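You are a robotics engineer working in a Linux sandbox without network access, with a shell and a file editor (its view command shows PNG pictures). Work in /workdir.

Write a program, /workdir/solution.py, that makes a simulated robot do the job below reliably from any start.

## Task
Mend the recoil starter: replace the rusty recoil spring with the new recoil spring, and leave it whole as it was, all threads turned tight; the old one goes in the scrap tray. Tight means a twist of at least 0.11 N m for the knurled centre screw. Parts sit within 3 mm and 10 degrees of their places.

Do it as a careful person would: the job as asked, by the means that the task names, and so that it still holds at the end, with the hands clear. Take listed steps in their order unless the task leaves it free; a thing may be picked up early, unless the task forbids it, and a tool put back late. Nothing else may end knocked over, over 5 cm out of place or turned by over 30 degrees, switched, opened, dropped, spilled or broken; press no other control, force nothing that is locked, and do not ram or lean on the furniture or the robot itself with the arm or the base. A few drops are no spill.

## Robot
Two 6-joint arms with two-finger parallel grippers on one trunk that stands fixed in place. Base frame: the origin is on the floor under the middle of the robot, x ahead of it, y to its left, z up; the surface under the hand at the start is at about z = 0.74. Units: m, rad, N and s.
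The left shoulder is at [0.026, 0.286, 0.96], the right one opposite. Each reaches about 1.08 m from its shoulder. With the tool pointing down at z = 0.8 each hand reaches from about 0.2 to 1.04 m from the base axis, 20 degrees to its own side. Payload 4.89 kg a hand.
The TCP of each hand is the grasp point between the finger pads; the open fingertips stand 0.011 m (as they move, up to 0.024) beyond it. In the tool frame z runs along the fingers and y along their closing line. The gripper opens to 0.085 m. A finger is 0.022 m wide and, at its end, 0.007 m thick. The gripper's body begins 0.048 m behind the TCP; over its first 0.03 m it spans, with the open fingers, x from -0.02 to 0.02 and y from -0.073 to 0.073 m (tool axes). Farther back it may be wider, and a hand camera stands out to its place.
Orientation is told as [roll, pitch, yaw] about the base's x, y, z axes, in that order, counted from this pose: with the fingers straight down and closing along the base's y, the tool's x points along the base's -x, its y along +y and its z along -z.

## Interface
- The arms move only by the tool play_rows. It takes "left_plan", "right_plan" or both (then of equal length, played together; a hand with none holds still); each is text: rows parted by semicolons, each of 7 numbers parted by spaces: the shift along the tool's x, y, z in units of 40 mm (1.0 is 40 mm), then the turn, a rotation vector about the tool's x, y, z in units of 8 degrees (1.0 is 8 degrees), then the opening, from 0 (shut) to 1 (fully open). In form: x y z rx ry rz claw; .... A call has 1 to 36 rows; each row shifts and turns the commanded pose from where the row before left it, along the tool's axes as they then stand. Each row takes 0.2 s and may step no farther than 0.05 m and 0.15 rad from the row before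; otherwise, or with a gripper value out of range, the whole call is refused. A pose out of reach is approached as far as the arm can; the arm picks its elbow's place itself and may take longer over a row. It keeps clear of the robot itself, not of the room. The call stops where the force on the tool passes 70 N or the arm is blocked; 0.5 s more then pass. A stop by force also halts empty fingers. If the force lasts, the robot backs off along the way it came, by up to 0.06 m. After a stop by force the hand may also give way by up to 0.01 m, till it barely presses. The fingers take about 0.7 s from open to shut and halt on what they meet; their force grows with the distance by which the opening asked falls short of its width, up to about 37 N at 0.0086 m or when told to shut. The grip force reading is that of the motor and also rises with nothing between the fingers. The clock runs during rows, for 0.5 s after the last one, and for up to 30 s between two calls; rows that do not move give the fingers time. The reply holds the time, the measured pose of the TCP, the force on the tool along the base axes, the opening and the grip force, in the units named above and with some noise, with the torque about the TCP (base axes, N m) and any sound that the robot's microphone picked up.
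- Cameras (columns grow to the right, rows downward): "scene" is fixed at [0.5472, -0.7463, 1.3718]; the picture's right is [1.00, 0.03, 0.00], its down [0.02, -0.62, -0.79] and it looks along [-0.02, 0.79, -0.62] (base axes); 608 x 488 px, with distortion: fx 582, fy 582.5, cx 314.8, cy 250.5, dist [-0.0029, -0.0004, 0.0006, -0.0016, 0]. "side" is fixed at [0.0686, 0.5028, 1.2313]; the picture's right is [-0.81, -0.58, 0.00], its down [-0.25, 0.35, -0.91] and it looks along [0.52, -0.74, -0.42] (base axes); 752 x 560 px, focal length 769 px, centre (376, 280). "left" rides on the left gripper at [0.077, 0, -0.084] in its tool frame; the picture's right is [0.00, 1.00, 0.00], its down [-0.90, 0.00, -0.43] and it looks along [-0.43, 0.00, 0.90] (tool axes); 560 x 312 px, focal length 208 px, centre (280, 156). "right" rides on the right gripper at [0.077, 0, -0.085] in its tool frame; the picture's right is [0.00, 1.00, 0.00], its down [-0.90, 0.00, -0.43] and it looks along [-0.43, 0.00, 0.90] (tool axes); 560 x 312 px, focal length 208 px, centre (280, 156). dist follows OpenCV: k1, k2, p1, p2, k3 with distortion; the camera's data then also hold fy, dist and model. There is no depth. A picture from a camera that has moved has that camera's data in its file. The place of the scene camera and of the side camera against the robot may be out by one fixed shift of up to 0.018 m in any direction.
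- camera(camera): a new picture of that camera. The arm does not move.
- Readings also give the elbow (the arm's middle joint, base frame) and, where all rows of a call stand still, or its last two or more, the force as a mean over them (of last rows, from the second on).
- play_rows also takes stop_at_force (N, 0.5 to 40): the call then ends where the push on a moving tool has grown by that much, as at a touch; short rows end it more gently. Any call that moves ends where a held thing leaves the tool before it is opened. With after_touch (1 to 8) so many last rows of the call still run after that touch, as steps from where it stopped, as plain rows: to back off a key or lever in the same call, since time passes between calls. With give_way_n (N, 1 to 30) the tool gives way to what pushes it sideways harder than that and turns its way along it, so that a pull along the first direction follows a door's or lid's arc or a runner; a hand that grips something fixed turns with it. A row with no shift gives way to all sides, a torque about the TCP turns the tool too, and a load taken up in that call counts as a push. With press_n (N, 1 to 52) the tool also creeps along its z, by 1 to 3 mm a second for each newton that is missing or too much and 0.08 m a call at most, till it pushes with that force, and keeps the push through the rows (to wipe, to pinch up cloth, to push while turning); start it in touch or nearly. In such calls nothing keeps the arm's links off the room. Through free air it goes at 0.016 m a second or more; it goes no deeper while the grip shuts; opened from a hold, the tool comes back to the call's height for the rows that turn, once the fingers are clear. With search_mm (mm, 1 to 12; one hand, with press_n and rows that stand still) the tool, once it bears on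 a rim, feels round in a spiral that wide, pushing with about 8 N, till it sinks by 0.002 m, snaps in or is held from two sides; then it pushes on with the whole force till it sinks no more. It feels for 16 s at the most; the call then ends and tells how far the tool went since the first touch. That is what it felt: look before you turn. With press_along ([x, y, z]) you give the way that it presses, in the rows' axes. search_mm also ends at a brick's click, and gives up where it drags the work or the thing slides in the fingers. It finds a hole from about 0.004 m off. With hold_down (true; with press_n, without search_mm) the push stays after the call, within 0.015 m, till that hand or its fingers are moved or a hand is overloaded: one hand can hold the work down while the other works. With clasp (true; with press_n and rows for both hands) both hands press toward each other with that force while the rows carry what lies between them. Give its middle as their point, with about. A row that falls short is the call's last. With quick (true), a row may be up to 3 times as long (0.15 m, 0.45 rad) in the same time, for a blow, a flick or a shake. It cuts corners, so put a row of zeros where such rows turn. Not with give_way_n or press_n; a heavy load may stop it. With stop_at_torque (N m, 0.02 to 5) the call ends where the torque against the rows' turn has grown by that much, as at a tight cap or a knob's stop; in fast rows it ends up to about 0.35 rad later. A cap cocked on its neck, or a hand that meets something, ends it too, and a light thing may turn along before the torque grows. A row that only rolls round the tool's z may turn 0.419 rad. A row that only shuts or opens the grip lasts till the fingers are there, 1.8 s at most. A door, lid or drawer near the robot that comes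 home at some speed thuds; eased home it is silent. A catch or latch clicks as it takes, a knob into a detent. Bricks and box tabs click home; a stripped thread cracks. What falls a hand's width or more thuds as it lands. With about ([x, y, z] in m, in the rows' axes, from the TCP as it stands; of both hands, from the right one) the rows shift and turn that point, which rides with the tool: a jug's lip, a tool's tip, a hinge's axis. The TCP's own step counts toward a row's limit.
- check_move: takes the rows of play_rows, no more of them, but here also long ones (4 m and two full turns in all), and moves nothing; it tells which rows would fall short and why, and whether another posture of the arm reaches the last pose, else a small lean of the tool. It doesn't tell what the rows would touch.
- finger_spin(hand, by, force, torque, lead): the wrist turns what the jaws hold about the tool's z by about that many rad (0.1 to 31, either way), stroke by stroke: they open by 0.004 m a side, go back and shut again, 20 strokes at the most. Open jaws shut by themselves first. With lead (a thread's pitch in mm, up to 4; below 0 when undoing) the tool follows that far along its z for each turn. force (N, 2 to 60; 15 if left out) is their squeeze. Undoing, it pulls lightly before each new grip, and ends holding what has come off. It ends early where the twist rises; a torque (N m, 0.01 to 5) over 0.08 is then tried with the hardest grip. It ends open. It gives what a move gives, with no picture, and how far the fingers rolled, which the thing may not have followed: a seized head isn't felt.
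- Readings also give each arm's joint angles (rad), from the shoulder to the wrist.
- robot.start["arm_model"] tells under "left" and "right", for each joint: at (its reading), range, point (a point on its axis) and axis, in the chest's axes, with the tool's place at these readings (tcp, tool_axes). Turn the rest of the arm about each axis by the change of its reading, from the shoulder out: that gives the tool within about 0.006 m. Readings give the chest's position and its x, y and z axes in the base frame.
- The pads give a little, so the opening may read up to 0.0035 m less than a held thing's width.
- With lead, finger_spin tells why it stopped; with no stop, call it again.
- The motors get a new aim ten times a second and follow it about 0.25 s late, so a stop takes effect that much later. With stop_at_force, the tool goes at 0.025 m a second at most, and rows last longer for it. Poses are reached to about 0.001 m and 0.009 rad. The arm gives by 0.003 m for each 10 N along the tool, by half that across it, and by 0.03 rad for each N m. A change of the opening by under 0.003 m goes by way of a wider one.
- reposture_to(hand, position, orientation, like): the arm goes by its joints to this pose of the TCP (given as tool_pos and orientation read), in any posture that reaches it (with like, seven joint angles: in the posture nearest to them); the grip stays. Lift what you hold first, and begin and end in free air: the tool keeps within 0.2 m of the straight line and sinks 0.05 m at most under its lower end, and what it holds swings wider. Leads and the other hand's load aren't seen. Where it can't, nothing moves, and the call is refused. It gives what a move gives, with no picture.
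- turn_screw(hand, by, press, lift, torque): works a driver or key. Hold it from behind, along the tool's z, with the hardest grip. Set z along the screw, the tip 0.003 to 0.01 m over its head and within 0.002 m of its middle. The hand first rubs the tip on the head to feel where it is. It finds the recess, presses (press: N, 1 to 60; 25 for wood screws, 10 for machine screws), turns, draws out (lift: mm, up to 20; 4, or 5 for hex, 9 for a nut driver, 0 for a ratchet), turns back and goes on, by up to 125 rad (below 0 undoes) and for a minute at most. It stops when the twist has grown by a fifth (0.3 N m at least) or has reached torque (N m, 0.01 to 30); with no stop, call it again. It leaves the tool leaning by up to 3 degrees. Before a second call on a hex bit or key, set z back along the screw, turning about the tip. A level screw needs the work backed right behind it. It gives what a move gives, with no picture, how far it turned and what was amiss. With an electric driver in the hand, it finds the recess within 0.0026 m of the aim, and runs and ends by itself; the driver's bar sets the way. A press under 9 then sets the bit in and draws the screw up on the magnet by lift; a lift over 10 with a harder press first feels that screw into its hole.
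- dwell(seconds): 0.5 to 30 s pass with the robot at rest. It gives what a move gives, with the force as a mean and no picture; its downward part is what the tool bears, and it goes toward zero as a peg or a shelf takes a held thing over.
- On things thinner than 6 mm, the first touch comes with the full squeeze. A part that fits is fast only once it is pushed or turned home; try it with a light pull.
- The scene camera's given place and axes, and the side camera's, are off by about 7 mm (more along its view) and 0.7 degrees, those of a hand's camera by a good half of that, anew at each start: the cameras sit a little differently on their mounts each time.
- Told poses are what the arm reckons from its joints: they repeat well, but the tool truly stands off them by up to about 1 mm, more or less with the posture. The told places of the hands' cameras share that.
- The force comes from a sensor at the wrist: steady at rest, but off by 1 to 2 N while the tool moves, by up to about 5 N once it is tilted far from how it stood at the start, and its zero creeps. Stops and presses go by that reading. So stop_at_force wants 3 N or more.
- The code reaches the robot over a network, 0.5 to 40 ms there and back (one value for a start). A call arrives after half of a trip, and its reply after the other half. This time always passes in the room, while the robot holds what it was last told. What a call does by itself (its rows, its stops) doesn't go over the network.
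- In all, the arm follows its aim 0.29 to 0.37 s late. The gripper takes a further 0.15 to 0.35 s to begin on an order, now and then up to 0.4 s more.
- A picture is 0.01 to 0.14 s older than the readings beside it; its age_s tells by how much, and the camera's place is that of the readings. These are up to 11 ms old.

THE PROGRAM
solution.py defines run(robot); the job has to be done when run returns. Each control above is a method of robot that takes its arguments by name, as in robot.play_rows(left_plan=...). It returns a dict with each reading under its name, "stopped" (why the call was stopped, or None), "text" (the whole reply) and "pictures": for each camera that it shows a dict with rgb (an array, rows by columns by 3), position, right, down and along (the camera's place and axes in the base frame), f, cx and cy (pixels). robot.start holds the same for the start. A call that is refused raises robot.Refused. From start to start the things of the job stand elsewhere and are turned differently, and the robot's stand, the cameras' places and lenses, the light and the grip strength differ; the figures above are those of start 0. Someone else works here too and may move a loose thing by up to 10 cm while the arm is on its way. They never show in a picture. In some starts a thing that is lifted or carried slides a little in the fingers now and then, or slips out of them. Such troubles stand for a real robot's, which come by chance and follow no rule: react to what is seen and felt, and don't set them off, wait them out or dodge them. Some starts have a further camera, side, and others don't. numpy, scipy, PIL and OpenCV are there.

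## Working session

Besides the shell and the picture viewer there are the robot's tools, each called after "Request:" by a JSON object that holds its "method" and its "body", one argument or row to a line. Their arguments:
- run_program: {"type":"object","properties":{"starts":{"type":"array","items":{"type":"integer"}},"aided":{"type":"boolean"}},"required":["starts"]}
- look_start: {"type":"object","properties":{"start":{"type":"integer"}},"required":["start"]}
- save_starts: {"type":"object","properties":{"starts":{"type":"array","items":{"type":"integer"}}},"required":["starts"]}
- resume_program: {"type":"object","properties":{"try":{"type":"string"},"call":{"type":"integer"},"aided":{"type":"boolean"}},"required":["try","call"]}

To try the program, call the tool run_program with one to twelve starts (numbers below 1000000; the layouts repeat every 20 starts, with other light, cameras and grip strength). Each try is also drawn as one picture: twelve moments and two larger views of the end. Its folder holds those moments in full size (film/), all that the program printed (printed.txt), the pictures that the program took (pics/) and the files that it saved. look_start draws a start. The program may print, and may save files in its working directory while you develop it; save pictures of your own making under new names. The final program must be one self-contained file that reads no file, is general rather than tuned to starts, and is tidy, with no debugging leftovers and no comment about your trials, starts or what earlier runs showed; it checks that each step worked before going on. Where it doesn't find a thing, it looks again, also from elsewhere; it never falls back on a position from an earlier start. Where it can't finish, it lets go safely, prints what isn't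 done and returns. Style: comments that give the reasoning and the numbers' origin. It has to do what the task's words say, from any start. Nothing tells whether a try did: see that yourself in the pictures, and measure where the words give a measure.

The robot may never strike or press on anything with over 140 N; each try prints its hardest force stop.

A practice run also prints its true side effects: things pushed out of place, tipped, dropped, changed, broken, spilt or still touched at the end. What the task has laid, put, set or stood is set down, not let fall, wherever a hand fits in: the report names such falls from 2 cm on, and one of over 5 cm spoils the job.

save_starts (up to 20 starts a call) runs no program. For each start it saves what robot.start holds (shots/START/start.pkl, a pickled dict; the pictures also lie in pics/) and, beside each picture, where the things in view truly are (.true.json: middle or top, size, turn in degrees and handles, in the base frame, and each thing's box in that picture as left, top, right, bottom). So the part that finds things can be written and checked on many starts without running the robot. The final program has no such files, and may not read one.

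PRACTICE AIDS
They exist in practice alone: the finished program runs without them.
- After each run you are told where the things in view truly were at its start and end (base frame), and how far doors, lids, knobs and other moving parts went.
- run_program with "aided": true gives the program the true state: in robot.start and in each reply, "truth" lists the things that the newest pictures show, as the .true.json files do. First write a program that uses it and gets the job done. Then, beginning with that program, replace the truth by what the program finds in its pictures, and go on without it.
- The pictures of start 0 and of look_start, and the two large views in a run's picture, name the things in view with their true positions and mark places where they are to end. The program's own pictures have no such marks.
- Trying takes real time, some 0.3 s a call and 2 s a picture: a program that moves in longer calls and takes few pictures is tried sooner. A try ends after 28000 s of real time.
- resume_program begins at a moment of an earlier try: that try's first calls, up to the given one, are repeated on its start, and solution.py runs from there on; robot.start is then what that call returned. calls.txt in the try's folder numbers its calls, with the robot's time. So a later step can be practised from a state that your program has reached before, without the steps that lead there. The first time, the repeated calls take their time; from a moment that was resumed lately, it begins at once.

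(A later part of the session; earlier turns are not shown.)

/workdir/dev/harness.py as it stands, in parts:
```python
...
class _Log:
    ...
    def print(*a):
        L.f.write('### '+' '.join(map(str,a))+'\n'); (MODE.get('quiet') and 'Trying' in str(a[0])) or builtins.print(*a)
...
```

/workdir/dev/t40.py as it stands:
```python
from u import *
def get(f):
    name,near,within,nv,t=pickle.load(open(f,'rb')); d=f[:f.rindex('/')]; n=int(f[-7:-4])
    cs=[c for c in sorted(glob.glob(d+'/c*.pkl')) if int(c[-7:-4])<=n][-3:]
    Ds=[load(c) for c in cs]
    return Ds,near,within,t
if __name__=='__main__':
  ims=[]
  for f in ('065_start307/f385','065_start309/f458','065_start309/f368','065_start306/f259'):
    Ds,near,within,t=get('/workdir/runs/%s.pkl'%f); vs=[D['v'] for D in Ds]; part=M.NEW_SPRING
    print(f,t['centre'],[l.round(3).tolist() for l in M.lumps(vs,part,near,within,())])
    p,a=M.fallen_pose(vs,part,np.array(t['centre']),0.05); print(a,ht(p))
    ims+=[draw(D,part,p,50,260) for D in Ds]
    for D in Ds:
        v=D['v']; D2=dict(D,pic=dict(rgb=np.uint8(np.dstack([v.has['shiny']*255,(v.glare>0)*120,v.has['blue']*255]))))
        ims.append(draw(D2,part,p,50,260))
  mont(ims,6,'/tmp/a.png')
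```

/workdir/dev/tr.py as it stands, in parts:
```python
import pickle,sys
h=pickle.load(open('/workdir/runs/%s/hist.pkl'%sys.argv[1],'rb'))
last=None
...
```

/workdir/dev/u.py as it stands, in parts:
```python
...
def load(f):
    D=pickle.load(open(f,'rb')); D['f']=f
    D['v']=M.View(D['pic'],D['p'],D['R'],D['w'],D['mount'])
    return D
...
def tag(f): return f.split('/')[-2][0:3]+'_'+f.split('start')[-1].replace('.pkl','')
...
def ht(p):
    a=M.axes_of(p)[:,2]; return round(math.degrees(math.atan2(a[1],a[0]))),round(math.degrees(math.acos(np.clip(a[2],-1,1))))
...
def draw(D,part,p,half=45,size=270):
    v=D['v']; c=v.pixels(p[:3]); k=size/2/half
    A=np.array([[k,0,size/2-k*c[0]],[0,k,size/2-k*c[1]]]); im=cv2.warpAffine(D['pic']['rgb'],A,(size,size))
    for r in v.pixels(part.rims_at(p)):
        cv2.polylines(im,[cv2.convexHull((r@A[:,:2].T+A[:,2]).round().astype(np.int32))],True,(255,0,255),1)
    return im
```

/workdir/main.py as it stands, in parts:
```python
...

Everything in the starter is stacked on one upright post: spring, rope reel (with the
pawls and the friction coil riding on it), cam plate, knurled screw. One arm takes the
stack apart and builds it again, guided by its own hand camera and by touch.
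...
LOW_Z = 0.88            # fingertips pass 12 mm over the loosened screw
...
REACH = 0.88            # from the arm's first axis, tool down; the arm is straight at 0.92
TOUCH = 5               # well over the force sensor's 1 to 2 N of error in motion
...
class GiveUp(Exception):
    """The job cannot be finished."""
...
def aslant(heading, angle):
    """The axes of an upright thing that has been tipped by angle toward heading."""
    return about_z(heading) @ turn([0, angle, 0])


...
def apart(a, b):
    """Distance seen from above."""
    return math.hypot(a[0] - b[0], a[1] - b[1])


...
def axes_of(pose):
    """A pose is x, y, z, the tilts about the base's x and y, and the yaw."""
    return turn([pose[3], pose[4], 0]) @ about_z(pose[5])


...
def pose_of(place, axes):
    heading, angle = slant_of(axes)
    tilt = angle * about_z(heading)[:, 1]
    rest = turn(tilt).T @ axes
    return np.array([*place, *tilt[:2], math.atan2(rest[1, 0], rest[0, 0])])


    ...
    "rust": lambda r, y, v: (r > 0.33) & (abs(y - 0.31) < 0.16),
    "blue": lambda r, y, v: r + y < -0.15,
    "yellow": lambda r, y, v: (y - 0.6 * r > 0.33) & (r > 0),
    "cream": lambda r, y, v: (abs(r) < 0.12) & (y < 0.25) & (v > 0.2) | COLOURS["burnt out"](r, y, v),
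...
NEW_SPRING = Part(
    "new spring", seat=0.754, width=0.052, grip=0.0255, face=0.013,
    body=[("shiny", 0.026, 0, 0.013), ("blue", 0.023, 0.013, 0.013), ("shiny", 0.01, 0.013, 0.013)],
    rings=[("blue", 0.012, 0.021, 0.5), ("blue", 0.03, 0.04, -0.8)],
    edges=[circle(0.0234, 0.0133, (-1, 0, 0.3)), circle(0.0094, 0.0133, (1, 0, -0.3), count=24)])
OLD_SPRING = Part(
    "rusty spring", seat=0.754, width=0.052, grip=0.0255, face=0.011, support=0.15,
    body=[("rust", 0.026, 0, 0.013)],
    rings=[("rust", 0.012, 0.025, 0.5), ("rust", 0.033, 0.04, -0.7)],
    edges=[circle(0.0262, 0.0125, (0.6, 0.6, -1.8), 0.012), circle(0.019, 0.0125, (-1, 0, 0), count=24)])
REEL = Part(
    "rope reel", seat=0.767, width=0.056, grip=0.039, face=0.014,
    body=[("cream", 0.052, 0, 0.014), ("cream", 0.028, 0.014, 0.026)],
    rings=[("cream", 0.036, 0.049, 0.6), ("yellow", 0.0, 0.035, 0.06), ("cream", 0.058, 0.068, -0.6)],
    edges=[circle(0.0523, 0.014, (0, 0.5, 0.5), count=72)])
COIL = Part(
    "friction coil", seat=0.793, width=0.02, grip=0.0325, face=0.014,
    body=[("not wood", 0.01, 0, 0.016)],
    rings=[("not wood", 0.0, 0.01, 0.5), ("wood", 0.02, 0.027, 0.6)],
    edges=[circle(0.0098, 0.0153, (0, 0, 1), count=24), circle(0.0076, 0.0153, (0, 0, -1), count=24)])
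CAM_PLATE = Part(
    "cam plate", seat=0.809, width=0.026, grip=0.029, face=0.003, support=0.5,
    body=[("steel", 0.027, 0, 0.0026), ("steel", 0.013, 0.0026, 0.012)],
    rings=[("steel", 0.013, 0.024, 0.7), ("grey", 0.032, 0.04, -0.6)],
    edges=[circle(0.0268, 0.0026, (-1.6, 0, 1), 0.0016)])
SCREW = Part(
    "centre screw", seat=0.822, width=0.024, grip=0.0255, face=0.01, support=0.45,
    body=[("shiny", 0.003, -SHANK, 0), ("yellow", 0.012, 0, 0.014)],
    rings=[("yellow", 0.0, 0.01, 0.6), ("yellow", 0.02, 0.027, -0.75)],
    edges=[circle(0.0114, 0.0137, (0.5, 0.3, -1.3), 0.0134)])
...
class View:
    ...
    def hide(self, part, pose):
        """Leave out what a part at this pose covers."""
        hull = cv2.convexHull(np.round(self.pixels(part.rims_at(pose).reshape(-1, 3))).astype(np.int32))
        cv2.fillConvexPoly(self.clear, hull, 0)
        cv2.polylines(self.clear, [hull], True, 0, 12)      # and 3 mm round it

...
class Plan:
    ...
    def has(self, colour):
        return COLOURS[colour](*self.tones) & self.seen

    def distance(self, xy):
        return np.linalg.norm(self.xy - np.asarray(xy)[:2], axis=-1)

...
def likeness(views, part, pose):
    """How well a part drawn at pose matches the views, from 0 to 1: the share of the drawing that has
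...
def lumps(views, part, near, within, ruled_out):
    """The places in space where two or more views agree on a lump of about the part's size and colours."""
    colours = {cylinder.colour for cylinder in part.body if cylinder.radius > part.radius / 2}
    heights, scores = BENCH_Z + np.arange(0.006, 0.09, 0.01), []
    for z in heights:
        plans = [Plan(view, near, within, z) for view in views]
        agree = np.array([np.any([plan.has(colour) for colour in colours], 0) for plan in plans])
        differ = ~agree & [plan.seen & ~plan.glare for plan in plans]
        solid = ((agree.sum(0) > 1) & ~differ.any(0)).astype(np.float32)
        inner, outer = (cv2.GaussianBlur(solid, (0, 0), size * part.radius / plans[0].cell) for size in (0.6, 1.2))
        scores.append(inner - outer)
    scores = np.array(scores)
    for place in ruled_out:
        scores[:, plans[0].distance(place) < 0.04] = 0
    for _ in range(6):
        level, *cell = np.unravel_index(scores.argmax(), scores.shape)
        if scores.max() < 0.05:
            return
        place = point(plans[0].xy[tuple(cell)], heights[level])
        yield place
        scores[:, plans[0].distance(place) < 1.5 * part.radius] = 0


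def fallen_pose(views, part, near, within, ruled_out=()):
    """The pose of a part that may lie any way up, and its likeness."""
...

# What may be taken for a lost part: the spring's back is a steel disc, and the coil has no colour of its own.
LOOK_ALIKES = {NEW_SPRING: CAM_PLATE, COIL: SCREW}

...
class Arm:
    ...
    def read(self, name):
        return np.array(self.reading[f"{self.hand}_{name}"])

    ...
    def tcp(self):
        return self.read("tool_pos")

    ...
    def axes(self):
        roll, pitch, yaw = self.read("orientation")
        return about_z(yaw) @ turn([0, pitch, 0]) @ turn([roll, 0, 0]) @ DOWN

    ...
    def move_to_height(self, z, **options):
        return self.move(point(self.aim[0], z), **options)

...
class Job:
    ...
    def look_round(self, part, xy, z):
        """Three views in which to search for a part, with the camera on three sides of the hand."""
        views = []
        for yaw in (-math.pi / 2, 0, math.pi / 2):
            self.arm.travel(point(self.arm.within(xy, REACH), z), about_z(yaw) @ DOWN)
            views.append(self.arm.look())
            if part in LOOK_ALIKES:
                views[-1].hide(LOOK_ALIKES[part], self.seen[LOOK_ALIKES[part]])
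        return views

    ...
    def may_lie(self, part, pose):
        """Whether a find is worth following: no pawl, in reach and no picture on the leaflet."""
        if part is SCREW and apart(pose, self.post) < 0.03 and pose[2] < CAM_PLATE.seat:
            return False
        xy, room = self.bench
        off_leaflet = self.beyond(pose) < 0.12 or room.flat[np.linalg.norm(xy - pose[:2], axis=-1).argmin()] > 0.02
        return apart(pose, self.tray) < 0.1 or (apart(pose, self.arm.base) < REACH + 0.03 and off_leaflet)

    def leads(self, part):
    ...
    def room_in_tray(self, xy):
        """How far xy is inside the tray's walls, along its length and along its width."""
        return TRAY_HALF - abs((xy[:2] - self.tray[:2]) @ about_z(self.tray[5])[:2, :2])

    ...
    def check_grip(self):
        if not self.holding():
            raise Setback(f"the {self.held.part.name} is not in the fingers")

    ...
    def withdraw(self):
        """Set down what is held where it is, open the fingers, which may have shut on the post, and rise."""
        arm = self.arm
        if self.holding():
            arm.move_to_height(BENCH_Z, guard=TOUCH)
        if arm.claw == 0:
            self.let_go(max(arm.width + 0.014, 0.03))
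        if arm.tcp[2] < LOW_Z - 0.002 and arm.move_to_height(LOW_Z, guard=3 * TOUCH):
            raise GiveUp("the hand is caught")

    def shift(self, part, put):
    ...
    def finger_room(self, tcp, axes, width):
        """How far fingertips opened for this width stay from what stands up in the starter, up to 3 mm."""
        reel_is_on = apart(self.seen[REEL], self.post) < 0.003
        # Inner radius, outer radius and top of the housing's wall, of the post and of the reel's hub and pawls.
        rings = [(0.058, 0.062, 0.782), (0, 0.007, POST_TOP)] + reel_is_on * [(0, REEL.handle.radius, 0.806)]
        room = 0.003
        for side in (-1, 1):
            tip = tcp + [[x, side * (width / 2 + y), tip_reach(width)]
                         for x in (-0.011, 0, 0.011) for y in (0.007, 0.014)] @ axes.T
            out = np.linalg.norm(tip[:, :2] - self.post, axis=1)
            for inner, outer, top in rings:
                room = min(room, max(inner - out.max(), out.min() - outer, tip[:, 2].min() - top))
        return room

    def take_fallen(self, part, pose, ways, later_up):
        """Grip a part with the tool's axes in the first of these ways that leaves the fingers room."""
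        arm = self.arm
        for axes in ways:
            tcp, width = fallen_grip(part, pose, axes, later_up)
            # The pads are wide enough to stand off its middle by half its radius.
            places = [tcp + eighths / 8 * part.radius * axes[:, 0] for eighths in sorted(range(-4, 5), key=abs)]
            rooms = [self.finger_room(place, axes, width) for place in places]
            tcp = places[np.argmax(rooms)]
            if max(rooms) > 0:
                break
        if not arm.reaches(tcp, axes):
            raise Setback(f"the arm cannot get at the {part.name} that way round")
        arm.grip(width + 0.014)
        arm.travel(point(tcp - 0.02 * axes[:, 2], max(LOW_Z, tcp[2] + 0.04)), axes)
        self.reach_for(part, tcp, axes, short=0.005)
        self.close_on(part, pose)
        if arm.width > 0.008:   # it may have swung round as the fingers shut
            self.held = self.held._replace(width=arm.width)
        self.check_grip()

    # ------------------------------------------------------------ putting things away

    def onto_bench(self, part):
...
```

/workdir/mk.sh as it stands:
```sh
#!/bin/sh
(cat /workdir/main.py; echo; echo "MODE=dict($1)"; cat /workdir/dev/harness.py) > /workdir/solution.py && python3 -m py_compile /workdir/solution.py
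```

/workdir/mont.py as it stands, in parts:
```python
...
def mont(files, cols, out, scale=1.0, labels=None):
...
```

View /tmp/a.png

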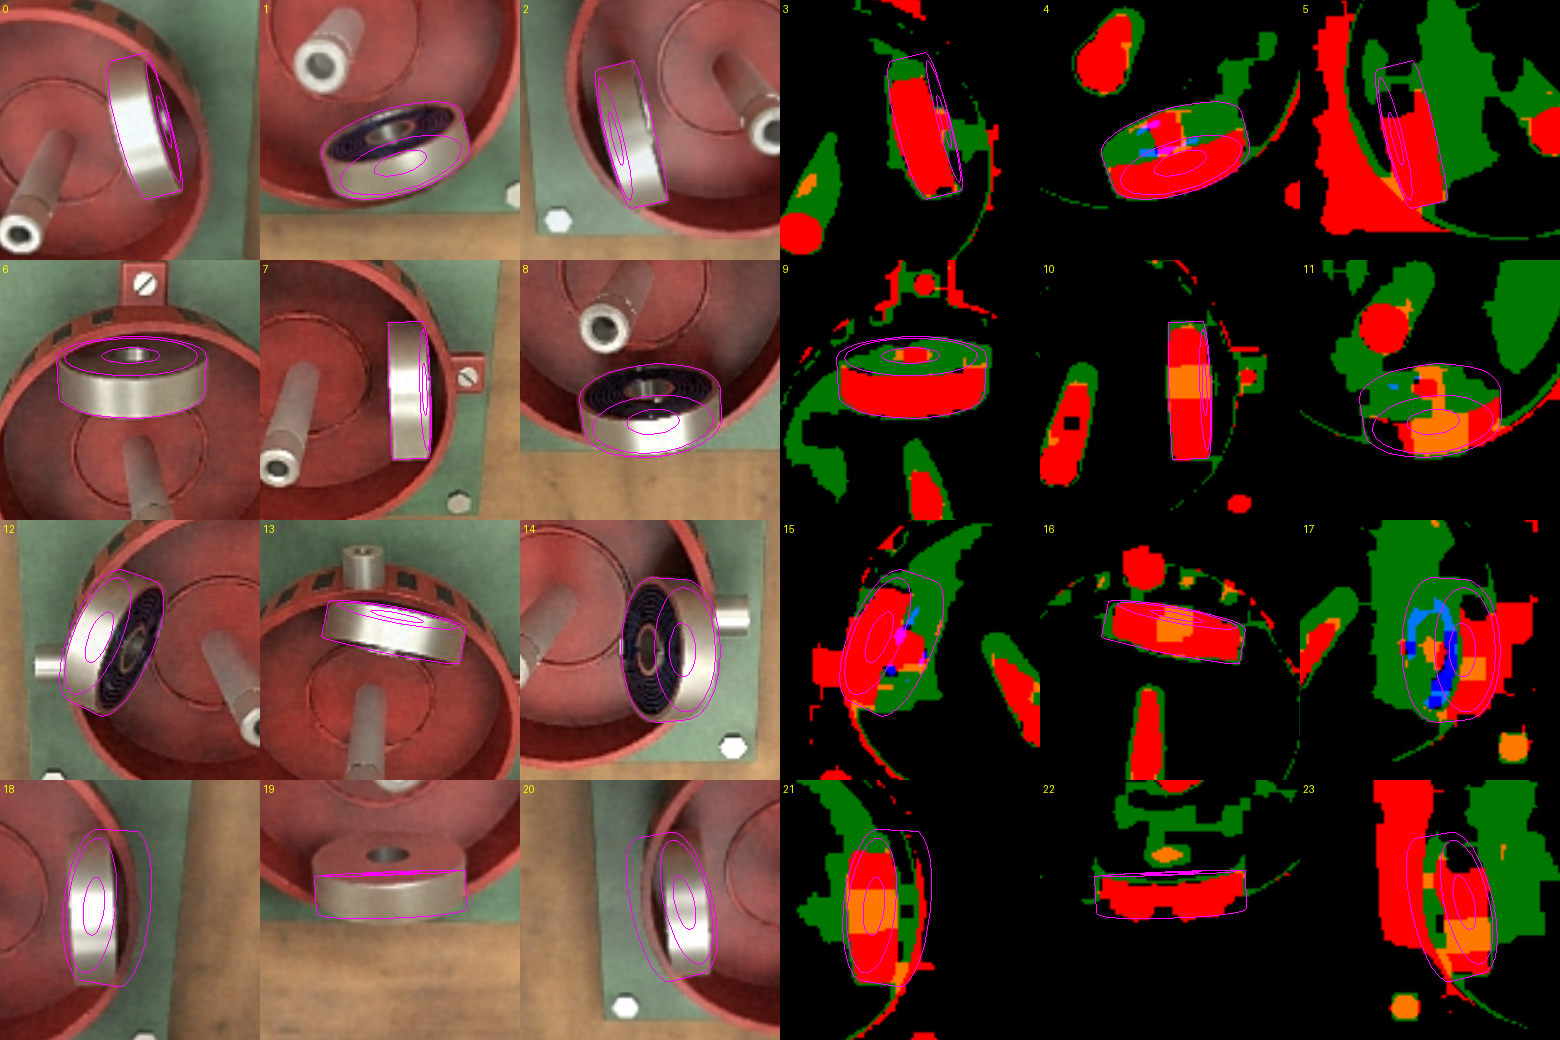

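```bash
cd /workdir; python3 - <<'E'
s=open('main.py').read()
def rep(a,b,n=1):
    global s
    assert s.count(a)==n,(s.count(a),a)
    s=s.replace(a,b)
rep('''    "blue": lambda r, y, v: r + y < -0.15,
''','''    "blue": lambda r, y, v: (r + y < -0.15) | (y < -0.15) & (v < -0.7),     # dark purple in the housing
''')
rep('''    scores = np.array(scores)
''','''    scores = scores * np.maximum(1 - (plans[0].distance(near) / within) ** 2, 0)    # the nearer, the likelier
''')
rep('''LOOK_ALIKES = {NEW_SPRING: CAM_PLATE, COIL: SCREW}''','''LOOK_ALIKES = {NEW_SPRING: [CAM_PLATE, REEL], COIL: [SCREW]}''')
rep('''# What may be taken for a lost part: the spring's back is a steel disc, and the coil has no colour of its own.''','''# What may be taken for a lost part: the spring's back is a plain grey disc, and the coil has no colour of its own.''')
rep('''            if part in LOOK_ALIKES:
                views[-1].hide(LOOK_ALIKES[part], self.seen[LOOK_ALIKES[part]])
''','''            for other in LOOK_ALIKES.get(part, []):
                views[-1].hide(other, self.seen[other])
''')
open('main.py','w').write(s)
E
cd dev; cat > t41.py <<'E'
from t40 import *
from multiprocessing import Pool
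def one(f):
    name,near,within,nv,t=pickle.load(open(f,'rb'))
    if name!='new spring' or within>0.2 or t is None: return
    Ds,near,within,t=get(f); vs=[D['v'] for D in Ds]; part=M.NEW_SPRING
    H=pickle.load(open(f[:f.rindex('/')]+'/hist.pkl','rb'))[-1][2]
    for o,n in ((M.CAM_PLATE,'cam plate'),(M.REEL,'rope reel')):
        for v in vs: v.hide(o,np.r_[H[n]['centre'][:2],0.74,0,0,0])
    there=M.apart(t['centre'],near)<0.12
    if not there and hash(f)%5: return
    p,a=M.fallen_pose(vs,part,near,within)
    if p is None: return tag(f),there,t.get('tilt'),0,999,0
    e=np.linalg.norm(p[:3]+.0065*M.axes_of(p)[:,2]-t['centre'])*1e3
    return tag(f),there,t.get('tilt'),round(float(a),2),round(e),ht(p)[1],(p[:2]-Ds[0]['tray'][:2]).round(2).tolist()
if __name__=='__main__':
    fs=[f for p in sys.argv[1].split(',') for f in sorted(glob.glob('/workdir/runs/%s.pkl'%p))]
    R=[r for r in Pool(2).map(one,fs,1) if r]
    T=[r for r in R if r[1]]; print(len(T),'true; like',np.percentile([r[3] for r in T],[0,10,50]),'err',np.percentile([r[4] for r in T],[50,90,100]))
    for r in T:
        if r[4]>7 or abs(r[5]-r[2])>20 or r[3]<0.65: print(r)
    print('false'); 
    for r in R:
        if not r[1] and r[3]>0.5: print(r)
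E
time python3 t41.py '06[345]*/f*'
```

```text
83 true; like [0.59 0.75 0.85] err [3.  5.8 7. ]
('065_306/f243', True, 90, 0.59, 2, 94, [0.09, 0.3])
('065_306/f259', True, 90, 0.66, 7, 112, [0.1, 0.31])
false
('065_307/f484', False, 90, 0.64, 301, 77, [-0.06, 0.06])
('065_307/f714', False, 90, 0.63, 303, 88, [-0.06, 0.06])
('065_309/f711', False, 90, 0.52, 229, 85, [0.13, 0.08])
('065_309/f738', False, 90, 0.53, 227, 79, [0.13, 0.08])
('065_309/f794', False, 90, 0.6, 332, 114, [0.05, -0.02])
real	1m51.386s
user	3m34.327s
sys	0m1.127s
```

```bash
cd /workdir; python3 - <<'E'
s=open('main.py').read()
def rep(a,b,n=1):
    global s
    assert s.count(a)==n,(s.count(a),a)
    s=s.replace(a,b)
rep('''        """Whether a find is worth following: no pawl, in reach and no picture on the leaflet."""
        if part is SCREW and apart(pose, self.post) < 0.03 and pose[2] < CAM_PLATE.seat:
            return False
''','''        """Whether a find is worth following: no pawl, no wall of the grey tray, no picture on the leaflet."""
        if part is SCREW and apart(pose, self.post) < 0.03 and pose[2] < CAM_PLATE.seat:
            return False
        if self.room_in_tray(pose).min() > -0.015:
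            return part in (OLD_SPRING, SCREW)
''')
rep('''        return apart(pose, self.tray) < 0.1 or (apart(pose, self.arm.base) < REACH + 0.03 and off_leaflet)
''','''        return off_leaflet and apart(pose, self.arm.base) < REACH + 0.03
''')
rep('''        if arm.tcp[2] < LOW_Z - 0.002 and arm.move_to_height(LOW_Z, guard=3 * TOUCH):
            raise GiveUp("the hand is caught")
''','''        for _ in range(3):      # the hand gives way at each stop, which frees a finger that rubs on something
            if arm.tcp[2] > LOW_Z - 0.002 or not arm.move_to_height(LOW_Z, guard=3 * TOUCH):
                return
        raise GiveUp("the hand is caught")
''')
rep('''        """How far fingertips opened for this width stay from what stands up in the starter, up to 3 mm."""''',
'''        """How far the fingertips, as they close on this width, stay from what stands up in the starter; up to 3 mm."""''')
rep('rings = [(0.058, 0.062, 0.782)','rings = [(0.059, 0.062, 0.782)')
rep('for y in (0.007, 0.014)] @ axes.T','for y in (0, 0.017)] @ axes.T')
rep('''            # The pads are wide enough to stand off its middle by half its radius.
            places = [tcp + eighths / 8 * part.radius * axes[:, 0] for eighths in sorted(range(-4, 5), key=abs)]
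''','''            # The pads may stand aside by half its radius; on its flat faces they may also stop that much short.
            by_its_faces = abs(axes[:, 1] @ axes_of(pose)[:, 2]) > 0.8
            offsets = [(aside, 0, -short) for aside in range(-4, 5) for short in range(5 if by_its_faces else 2)]
            places = tcp + np.array(sorted(offsets, key=np.linalg.norm)) @ axes.T * part.radius / 8
''')
rep('''            self.held = self.held._replace(width=arm.width)
        self.check_grip()
''','''            self.held = self.held._replace(width=arm.width)
        self.check_grip()
        arm.move_to_height(arm.tcp[2] + 0.01, guard=6 * TOUCH)     # a spring can wedge between post and wall
        self.check_grip()
''')
open('main.py','w').write(s)
E
cat > cyc.sh <<'E'
#!/bin/sh
# compact account of the cycles of a run
for f in /workdir/runs/$1*/log.txt; do echo "== $f"; grep '###' $f | grep -v 'does not stand' | awk '
/CYCLE|DROP/ {printf "\n%s: ", substr($0,5,110); next}
/FALLEN/ {printf "F"; next}
/stopped short/ {printf "s"; next}
/lift freely/ {printf "L"; next}
/not in the fingers/ {printf "n"; next}
/in the way/ {printf "w"; next}
/held thing left/ {printf "d"; next}
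/Trying/ {printf "[%s]", substr($0,19,50); next}
{printf "\n%s\n", substr($0,5,70)}'; done
E
chmod +x cyc.sh; ./cyc.sh 065 | head -12; ./mk.sh "quiet=1, steps=[0,1,2,3,4,5,6,'cycle(j,NEW_SPRING,4,0.006,0.055,0.2)']"
```

```text
== /workdir/runs/065_start306/log.txt

CYCLE call 159 off 12 -> r 40 z779 tilt 90: FFLFLFLFnFn
Stopped: the hand is caught. Not done: cycle(j,NEW_SPRING,4,0.006,0.05
== /workdir/runs/065_start307/log.txt

CYCLE call 165 off 54 -> r 43 z778 tilt 54: F
CYCLE call 239 off 34 -> r 44 z778 tilt 58: F
CYCLE call 317 off 36 -> r 33 z770 tilt 157: FLFLFFFFFsFFFFFFFFFFFFFFFFFFFFFFFFFFFFFFFFFFFFFFFFFFFFFFFFFFFFFFFFFFFFFFFFFFFFFFFFFFFFFFFFFFFFFFF
Stopped: the new spring is nowhere to be seen within reach. Not done: 
== /workdir/runs/065_start308/log.txt
```

Request:
{"method": "run_program", "body": {
  "starts": [306,307,309,310,311],
  "aided": true
}}

```text
start 306: the program ran to its end; ended at 1169 s after 459 calls; force stops 0; side effects: none; picture: runs/066_start306/film.png
truly, at the start (base frame, m): new recoil spring middle [0.386, 0.041, 0.747], turned -140.0 degrees; rope reel middle [0.56, 0.17, 0.785], turned -90.0 degrees; yellow starter pawl middle [0.56, 0.152, 0.8], turned -90.0 degrees; yellow starter pawl middle [0.56, 0.188, 0.8], turned 90.0 degrees; cam plate middle [0.56, 0.17, 0.815], turned -90.0 degrees; knurled centre screw middle [0.56, 0.17, 0.823], turned -90.0 degrees; scrap tray top [0.52, -0.135, 0.744], turned 90.0 degrees; scrap tray middle [0.52, -0.135, 0.754], turned -90.0 degrees; starter leaflet middle [0.867, 0.076, 0.873], turned -107.0 degrees
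truly, at the end (base frame, m): new recoil spring middle [0.355, -0.035, 0.765], turned 0.0 degrees; rope reel middle [0.385, 0.169, 0.758], turned -90.0 degrees; yellow starter pawl middle [0.385, 0.151, 0.773], turned -90.0 degrees; yellow starter pawl middle [0.385, 0.188, 0.773], turned 90.0 degrees; friction coil middle [0.385, 0.169, 0.774], turned -90.0 degrees; cam plate middle [0.471, 0.355, 0.746], turned -94.0 degrees; knurled centre screw middle [0.55, 0.005, 0.763], turned 77.0 degrees; rusty recoil spring middle [0.52, -0.135, 0.75], turned -90.0 degrees; scrap tray top [0.52, -0.135, 0.744], turned 90.0 degrees; scrap tray middle [0.52, -0.135, 0.754], turned -90.0 degrees; bronze pivot bush middle [0.59, -0.52, 0.757], turned -90.0 degrees; bronze pivot bush middle [0.59, -0.47, 0.757], turned -90.0 degrees; rubber damper middle [0.648, -0.52, 0.756], turned -90.0 degrees; rubber damper middle [0.648, -0.47, 0.756], turned -90.0 degrees
Stopped: the new spring is nowhere to be seen within reach. Not done: cycle(j,NEW_SPRING,4,0.006,0.055,0.2).

start 307: the program ran to its end; ended at 1820 s after 798 calls; force stops 0; side effects: none; picture: runs/066_start307/film.png
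truly, at the start (base frame, m): new recoil spring middle [0.473, 0.163, 0.747], turned -139.0 degrees; rope reel middle [0.66, 0.17, 0.785], turned -90.0 degrees; yellow starter pawl middle [0.66, 0.152, 0.8], turned -90.0 degrees; yellow starter pawl middle [0.66, 0.188, 0.8], turned 90.0 degrees; cam plate middle [0.66, 0.17, 0.815], turned -90.0 degrees; knurled centre screw middle [0.66, 0.17, 0.823], turned -90.0 degrees; scrap tray top [0.62, -0.135, 0.744], turned 90.0 degrees; scrap tray middle [0.62, -0.135, 0.754], turned -90.0 degrees
truly, at the end (base frame, m): new recoil spring middle [0.661, 0.17, 0.761], turned -165.0 degrees; rope reel middle [0.496, 0.035, 0.758], turned -90.0 degrees; yellow starter pawl middle [0.497, 0.016, 0.773], turned -90.0 degrees; yellow starter pawl middle [0.496, 0.053, 0.773], turned 90.0 degrees; friction coil middle [0.496, 0.035, 0.774], turned -91.0 degrees; cam plate middle [0.58, 0.354, 0.746], turned -90.0 degrees; knurled centre screw middle [0.65, 0.005, 0.763], turned -106.0 degrees; rusty recoil spring middle [0.62, -0.135, 0.75], turned -90.0 degrees; scrap tray top [0.62, -0.135, 0.744], turned 90.0 degrees; starter leaflet middle [0.931, 0.099, 0.873], turned -87.0 degrees; scrap tray middle [0.62, -0.135, 0.754], turned -90.0 degrees
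The starter is mended, and the rusty spring is in the scrap tray.

start 309: the program ran to its end; ended at 1663 s after 738 calls; force stops 1, the hardest at 70 N; side effects: none; picture: runs/066_start309/film.png
truly, at the start (base frame, m): new recoil spring middle [0.464, -0.01, 0.747], turned -30.0 degrees; rope reel middle [0.56, 0.17, 0.785], turned -90.0 degrees; yellow starter pawl middle [0.56, 0.152, 0.8], turned -90.0 degrees; yellow starter pawl middle [0.56, 0.188, 0.8], turned 90.0 degrees; cam plate middle [0.56, 0.17, 0.815], turned -90.0 degrees; knurled centre screw middle [0.56, 0.17, 0.823], turned -90.0 degrees; scrap tray top [0.52, -0.135, 0.744], turned 90.0 degrees; scrap tray middle [0.52, -0.135, 0.754], turned -90.0 degrees; starter leaflet middle [0.791, 0.112, 0.873], turned -104.0 degrees
truly, at the end (base frame, m): new recoil spring middle [0.56, 0.17, 0.761], turned 43.0 degrees; rope reel middle [0.39, 0.264, 0.758], turned -90.0 degrees; yellow starter pawl middle [0.391, 0.246, 0.773], turned -90.0 degrees; yellow starter pawl middle [0.39, 0.283, 0.773], turned 90.0 degrees; friction coil middle [0.39, 0.264, 0.774], turned -90.0 degrees; cam plate middle [0.471, 0.355, 0.746], turned -90.0 degrees; knurled centre screw middle [0.55, 0.005, 0.763], turned 140.0 degrees; rusty recoil spring middle [0.522, -0.136, 0.75], turned -84.0 degrees; scrap tray top [0.52, -0.135, 0.744], turned 90.0 degrees; starter leaflet middle [0.791, 0.112, 0.873], turned -104.0 degrees; scrap tray middle [0.52, -0.135, 0.754], turned -90.0 degrees; bronze pivot bush middle [0.59, -0.52, 0.757], turned -90.0 degrees; bronze pivot bush middle [0.59, -0.47, 0.757], turned -90.0 degrees; rubber damper middle [0.648, -0.52, 0.756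], turned -90.0 degrees; rubber damper middle [0.648, -0.47, 0.756], turned -90.0 degrees
The starter is mended, and the rusty spring is in the scrap tray.

start 310: the program ran to its end; ended at 1787 s after 796 calls; force stops 0; side effects: none; picture: runs/066_start310/film.png
truly, at the start (base frame, m): new recoil spring middle [0.504, 0.193, 0.747], turned 23.0 degrees; rope reel middle [0.66, 0.17, 0.785], turned -90.0 degrees; yellow starter pawl middle [0.66, 0.152, 0.8], turned -90.0 degrees; yellow starter pawl middle [0.66, 0.188, 0.8], turned 90.0 degrees; cam plate middle [0.66, 0.17, 0.815], turned -90.0 degrees; knurled centre screw middle [0.66, 0.17, 0.823], turned -90.0 degrees; scrap tray top [0.62, -0.135, 0.744], turned 90.0 degrees; scrap tray middle [0.62, -0.135, 0.754], turned -90.0 degrees
truly, at the end (base frame, m): new recoil spring middle [0.66, 0.17, 0.761], turned 165.0 degrees; rope reel middle [0.495, 0.036, 0.758], turned -90.0 degrees; yellow starter pawl middle [0.496, 0.017, 0.773], turned -90.0 degrees; yellow starter pawl middle [0.495, 0.054, 0.773], turned 90.0 degrees; friction coil middle [0.495, 0.036, 0.774], turned -90.0 degrees; cam plate middle [0.58, 0.355, 0.746], turned -90.0 degrees; knurled centre screw middle [0.65, 0.005, 0.763], turned 11.0 degrees; rusty recoil spring middle [0.619, -0.135, 0.75], turned -90.0 degrees; scrap tray top [0.62, -0.135, 0.744], turned 90.0 degrees; starter leaflet middle [0.974, 0.14, 0.873], turned -94.0 degrees; scrap tray middle [0.62, -0.135, 0.754], turned -90.0 degrees
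The starter is mended, and the rusty spring is in the scrap tray.

start 311: the program ran to its end; ended at 1636 s after 730 calls; force stops 0; side effects: none; picture: runs/066_start311/film.png
truly, at the start (base frame, m): new recoil spring middle [0.341, 0.043, 0.747], turned -96.0 degrees; rope reel middle [0.51, 0.12, 0.785], turned -90.0 degrees; yellow starter pawl middle [0.51, 0.102, 0.8], turned -90.0 degrees; yellow starter pawl middle [0.51, 0.138, 0.8], turned 90.0 degrees; cam plate middle [0.51, 0.12, 0.815], turned -90.0 degrees; knurled centre screw middle [0.51, 0.12, 0.823], turned -90.0 degrees; scrap tray top [0.47, -0.185, 0.744], turned 90.0 degrees; scrap tray middle [0.47, -0.185, 0.754], turned -90.0 degrees; starter leaflet middle [0.778, 0.114, 0.873], turned -82.0 degrees; rubber damper middle [0.598, -0.52, 0.756], turned -90.0 degrees; bronze pivot bush middle [0.54, -0.52, 0.757], turned -90.0 degrees; blue retaining cap middle [0.656, -0.52, 0.754], turned -90.0 degrees
truly, at the end (base frame, m): new recoil spring middle [0.51, 0.12, 0.761], turned -180.0 degrees; rope reel middle [0.33, 0.205, 0.758], turned -90.0 degrees; yellow starter pawl middle [0.331, 0.186, 0.773], turned -90.0 degrees; yellow starter pawl middle [0.33, 0.223, 0.773], turned 90.0 degrees; friction coil middle [0.331, 0.205, 0.774], turned -90.0 degrees; cam plate middle [0.437, 0.305, 0.746], turned -90.0 degrees; knurled centre screw middle [0.499, -0.045, 0.763], turned -8.0 degrees; rusty recoil spring middle [0.468, -0.186, 0.75], turned -90.0 degrees; scrap tray top [0.47, -0.185, 0.744], turned 90.0 degrees; starter leaflet middle [0.778, 0.114, 0.873], turned -82.0 degrees; scrap tray middle [0.47, -0.185, 0.754], turned -90.0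 degrees; needle bearing middle [0.656, -0.67, 0.773], turned -90.0 degrees
The starter is mended, and the rusty spring is in the scrap tray.
```

```bash
cd /workdir; ./cyc.sh 066
```

```text
== /workdir/runs/066_start306/log.txt
n
CYCLE call 179 off 34 -> r 43 z778 tilt 129: FwFsFLFLFFFFFFFFFFFFFFFFFFFFFFFFFFFFFFFFFFFFFFFFFFFF
Stopped: the new spring is nowhere to be seen within reach. Not done: 
== /workdir/runs/066_start307/log.txt

CYCLE call 167 off 44 -> r 43 z778 tilt 53: F
CYCLE call 247 off 41 -> r 38 z780 tilt 90: FFFFFFFFF
CYCLE call 482 off 29 -> r 74 z773 tilt 122: FFFF
CYCLE call 596 off 10 -> r 44 z779 tilt 123: FwFwFLFnFFFFF
The starter is mended, and the rusty spring is in the scrap tray.
== /workdir/runs/066_start309/log.txt

CYCLE call 176 off 24 -> r 32 z770 tilt 24: F
CYCLE call 256 off 17 -> r 32 z772 tilt 152: FnFFF
CYCLE call 376 off 37 -> r 45 z780 tilt 66: FFnFFdFFFF
CYCLE call 557 off 34 -> r 45 z779 tilt 65: FFnFFFdFFFF
The starter is mended, and the rusty spring is in the scrap tray.
== /workdir/runs/066_start310/log.txt
n
CYCLE call 172 off 39 -> r 33 z770 tilt 25: F
CYCLE call 253 off 25 -> r 14 z780 tilt 90: FFFFFF[the arm cannot get at the new spring that way roun]FFdFFFF
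CYCLE call 532 off 21 -> r 42 z778 tilt 128: FLFFFFFF
CYCLE call 735 off 34 -> r 43 z778 tilt 53: F
The starter is mended, and the rusty spring is in the scrap tray.
== /workdir/runs/066_start311/log.txt

CYCLE call 154 off 24 -> r 32 z770 tilt 158: FFF
CYCLE call 260 off 37 -> r 17 z779 tilt 90: FFdFFwFFF
CYCLE call 406 off 39 -> r 32 z784 tilt 59: FFFFFFFFFFF
CYCLE call 626 off 10 -> r 33 z772 tilt 151: FFFn
The starter is mended, and the rusty spring is in the scrap tray.
```

```bash
cd /workdir; c(){ sed 's/cycle>set_upright>//; s/turn_over>//; s/take_fallen>//; s/HELD new r//; s/stopped in row.*changed.*/STOP/; s/new spring//; s/### //; s/views 3//' | cut -c1-${1:-190}; }; grep '###' runs/066_start306/log.txt | sed -n '10,24p' | c 130; echo; grep -B3 -A1 '70 N\|passed' runs/066_start309/log.txt | c 260; echo; grep '###' runs/066_start309/log.txt | sed -n '/call 376/,/call 557/p' | c 130;  grep '###' runs/066_start311/log.txt | sed -n '/call 260/,/call 626/p' | c 130
```

```text
Trying again: the  does not lift freely.
FALLEN 251   like 0.67 err [-0.6, 0.4, -0.1] slant [147.0, 107.0] true [-39.0, 16.0] z780 tilt 105
Trying again: the  does not lift freely.
FALLEN 271   like 0.80 err [2.6, 0.1, 1.0] slant [-174.0, 98.0] true [-46.0, -3.0] z779 tilt 90
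FALLEN 291   like 0.55 err [102.7, -55.6, 1.4] slant [-45.0, 97.0] true [-206.0, -205.0] z765 tilt 90
FALLEN 299   like 0.54 err [115.2, -61.9, -3.9] slant [-52.0, 142.0] true [-206.0, -205.0] z765 tilt 90
FALLEN 299   like 0.51 err [211.6, -50.7, 1.8] slant [-95.0, 105.0] true [-206.0, -205.0] z765 tilt 90
FALLEN 299   like 0.51 err [211.6, -50.7, 1.8] slant [-95.0, 105.0] true [-206.0, -205.0] z765 tilt 90
FALLEN 305   like 0.68 err [-1.2, -0.7, 1.3] slant [89.0, 93.0] true [-206.0, -205.0] z765 tilt 90
FALLEN 312   like 0.54 err [107.4, -52.4, 1.6] slant [-62.0, 104.0] true [-206.0, -205.0] z765 tilt 90
FALLEN 312   like 0.53 err [112.0, -133.5, -1.1] slant [-64.0, 131.0] true [-206.0, -205.0] z765 tilt 90
FALLEN 312   like 0.57 err [114.8, -62.6, -5.0] slant [-38.0, 146.0] true [-206.0, -205.0] z765 tilt 90
FALLEN 319   like 0.50 err [210.4, -138.1, -0.3] slant [14.0, 126.0] true [-206.0, -205.0] z765 tilt 90
FALLEN 319   like 0.49 err [114.0, -66.3, -1.1] slant [55.0, 132.0] true [-206.0, -205.0] z765 tilt 90
FALLEN 319   like 0.57 err [112.5, -136.1, -2.7] slant [3.0, 138.0] true [-206.0, -205.0] z765 tilt 90

303  752.3 travel>move p[552.7, 152.7, 879.8] o[-0.0, 0.0, -1.46] w66.2 F[0.0, 0.6, 0.5]
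304  756.4 reach_for>settle>move p[553.1, 152.7, 809.2] o[-0.0, 0.0, -1.46] w66.2 F[0.0, 0.8, 0.6]
305  758.2 reach_for>move p[553.5, 152.6, 792.2] o[-0.0, 0.0, -1.46] w66.2 F[-0.3, 1.0, 1.3] !! STOP
306  760.0 close_on>grip p[554.2, 150.8, 799.6] o[0.01, -0.0, -1.48] w18.1 F[6.4, -3.7, 2.5] !! stopped in row 1 (left hand): the force on the tool passed its limit at 70 N (the readings are from after the stop); the commanded pose is now the measured one
307  761.6 move_to_height>move p[551.5, 150.9, 806.8] o[0.0, -0.01, -1.47] w17.8 F[1.6, -5.0, -3.0]  true[-8.5, 16.3, 20.7] est[-7.2, -1.0, 19.5] tilt 147/143

CYCLE call 376 off 37 -> r 45 z780 tilt 66
Trying again: the  does not stand where it was.
Trying again: the  does not stand where it was.
FALLEN 395   like 0.86 err [1.1, 0.3, -1.4] slant [168.0, 68.0] true [44.0, -9.0] z780 tilt 66
FALLEN 401   like 0.71 err [0.6, 0.5, -0.7] slant [170.0, 68.0] true [44.0, -9.0] z780 tilt 66
Trying again: the  is not in the fingers.
FALLEN 425   like 0.80 err [0.4, 0.1, -0.9] slant [171.0, 90.0] true [44.0, -9.0] z780 tilt 90
FALLEN 447   like 0.67 err [-0.5, -1.0, 0.2] slant [89.0, 92.0] true [-198.0, -111.0] z766 tilt 90
Trying again: stopped in row 13 (left hand): the held thing left the tool; the commanded pose is now the measured one.
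FALLEN 467   like 0.92 err [-0.4, 0.5, 1.4] slant [82.0, 178.0] true [-230.0, -136.0] z746 tilt 180
FALLEN 473   like 0.94 err [-0.2, 0.6, 2.8] slant [-26.0, 175.0] true [-230.0, -136.0] z746 tilt 180
FALLEN 495   like 0.94 err [0.1, 0.4, 4.1] slant [167.0, 172.0] true [-200.0, -105.0] z746 tilt 180
FALLEN 517   like 0.88 err [-0.5, -0.1, 1.1] slant [24.0, 3.0] true [-198.0, -88.0] z747 tilt 0
CYCLE call 557 off 34 -> r 45 z779 tilt 65
CYCLE call 260 off 37 -> r 17 z779 tilt 90
Trying again: the  does not stand where it was.
Trying again: the  does not stand where it was.
FALLEN 279   like 0.75 err [-1.4, 2.1, 1.8] slant [-70.0, 95.0] true [-5.0, -16.0] z779 tilt 90
FALLEN 285   like 0.76 err [-1.0, 3.2, 2.7] slant [-68.0, 97.0] true [-5.0, -16.0] z779 tilt 90
Trying again: stopped in row 11 (left hand): the held thing left the tool; the commanded pose is now the measured one.
FALLEN 310   like 0.96 err [0.4, -0.1, 6.8] slant [-110.0, 165.0] true [-109.0, -3.0] z746 tilt 180
FALLEN 316   like 0.89 err [1.1, 0.2, 5.3] slant [150.0, 169.0] true [-109.0, -3.0] z746 tilt 180
Trying again: something is in the way.
FALLEN 328   like 0.89 err [1.2, 0.1, 4.8] slant [139.0, 170.0] true [-109.0, -3.0] z746 tilt 180
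FALLEN 350   like 0.93 err [0.2, 0.1, 4.9] slant [178.0, 170.0] true [-203.0, -120.0] z746 tilt 180
FALLEN 371   like 0.85 err [0.2, 0.1, 1.1] slant [155.0, 3.0] true [-200.0, -108.0] z747 tilt 0
CYCLE call 406 off 39 -> r 32 z784 tilt 59
Trying again: the  does not stand where it was.
Trying again: the  does not stand where it was.
FALLEN 425   like 0.71 err [-4.1, -0.0, 0.9] slant [-26.0, 74.0] true [18.0, 27.0] z784 tilt 59
FALLEN 454   like 0.62 err [-1.8, -2.5, 0.6] slant [87.0, 96.0] true [-198.0, -129.0] z766 tilt 90
FALLEN 476   like 0.54 err [-116.7, -93.9, -0.5] slant [-166.0, 128.0] true [-187.0, -129.0] z765 tilt 90
FALLEN 482   like 0.41 err [-130.5, 17.6, 1.7] slant [95.0, 102.0] true [-187.0, -129.0] z765 tilt 90
FALLEN 488   like 0.38 err [-119.3, 53.5, 1.5] slant [179.0, 113.0] true [-187.0, -129.0] z765 tilt 90
FALLEN 494   like 0.37 err [-131.0, 0.6, -2.0] slant [104.0, 135.0] true [-187.0, -129.0] z765 tilt 90
FALLEN 502   like 0.72 err [-2.9, 0.1, 1.6] slant [-86.0, 93.0] true [-187.0, -129.0] z765 tilt 90
FALLEN 509   like 0.63 err [0.2, 0.5, 1.0] slant [-86.0, 91.0] true [-187.0, -129.0] z765 tilt 90
Trying again: the  does not stand where it was.
FALLEN 536   like 0.96 err [-0.1, -0.4, 4.7] slant [155.0, 168.0] true [-200.0, -121.0] z747 tilt 178
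FALLEN 565   like 0.93 err [0.4, 0.2, 5.6] slant [146.0, 168.0] true [-199.0, -300.0] z746 tilt 180
FALLEN 587   like 0.86 err [0.1, -0.2, 0.9] slant [-28.0, 3.0] true [-200.0, -288.0] z747 tilt 0
CYCLE call 626 off 10 -> r 33 z772 tilt 151
```

```bash
cd /workdir/dev; cat > t42.py <<'E'
from t40 import *
ims=[]
for f in ('066_start306/f291','066_start311/f476','066_start311/f509','066_start309/f447'):
    Ds,near,within,t=get('/workdir/runs/%s.pkl'%f); vs=[D['v'] for D in Ds]; part=M.NEW_SPRING
    print(f,t['centre'],near[:2].round(3),[l.round(3).tolist() for l in M.lumps(vs,part,near,within,())])
    c=np.array(t['centre'])
    p=max((M.pose_of(c-0.0065*M.aslant(h,math.pi/2)[:,2],M.aslant(h,math.pi/2)) for h in np.arange(0,6.28,0.05)),key=lambda p:M.likeness(vs,part,p))
    print(M.likeness(vs,part,p),ht(p))
    ims+=[draw(D,part,p,50,260) for D in Ds]
    for D in Ds:
        v=D['v']; D2=dict(D,pic=dict(rgb=np.uint8(np.dstack([v.has['shiny']*255,(v.glare>0)*120,v.has['blue']*255]))))
        ims.append(draw(D2,part,p,50,260))
mont(ims,6,'/tmp/a.png')
E
python3 t42.py
```

```text
066_start306/f291 [0.355, -0.035, 0.765] [ 0.355 -0.029] [[0.255, -0.019, 0.806], [0.351, -0.035, 0.786], [0.451, -0.091, 0.776], [0.259, -0.109, 0.746], [0.355, 0.087, 0.796], [0.261, 0.059, 0.746]]
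0.6016708831063431 (89, 90)
066_start311/f476 [0.323, -0.009, 0.765] [ 0.311 -0.   ] [[0.207, -0.002, 0.756], [0.319, -0.008, 0.786], [0.215, 0.09, 0.786], [0.215, -0.092, 0.786], [0.299, 0.126, 0.796]]
0.6126497767204183 (-82, 90)
066_start311/f509 [0.323, -0.009, 0.765] [ 0.32  -0.002] [[0.318, -0.008, 0.786], [0.212, -0.004, 0.776]]
0.6154062780126766 (-85, 90)
066_start309/f447 [0.362, 0.059, 0.766] [0.361 0.065] [[0.259, 0.043, 0.806], [0.359, 0.057, 0.786], [0.259, 0.131, 0.746], [0.355, 0.179, 0.806]]
0.6558704453441296 (89, 90)
```

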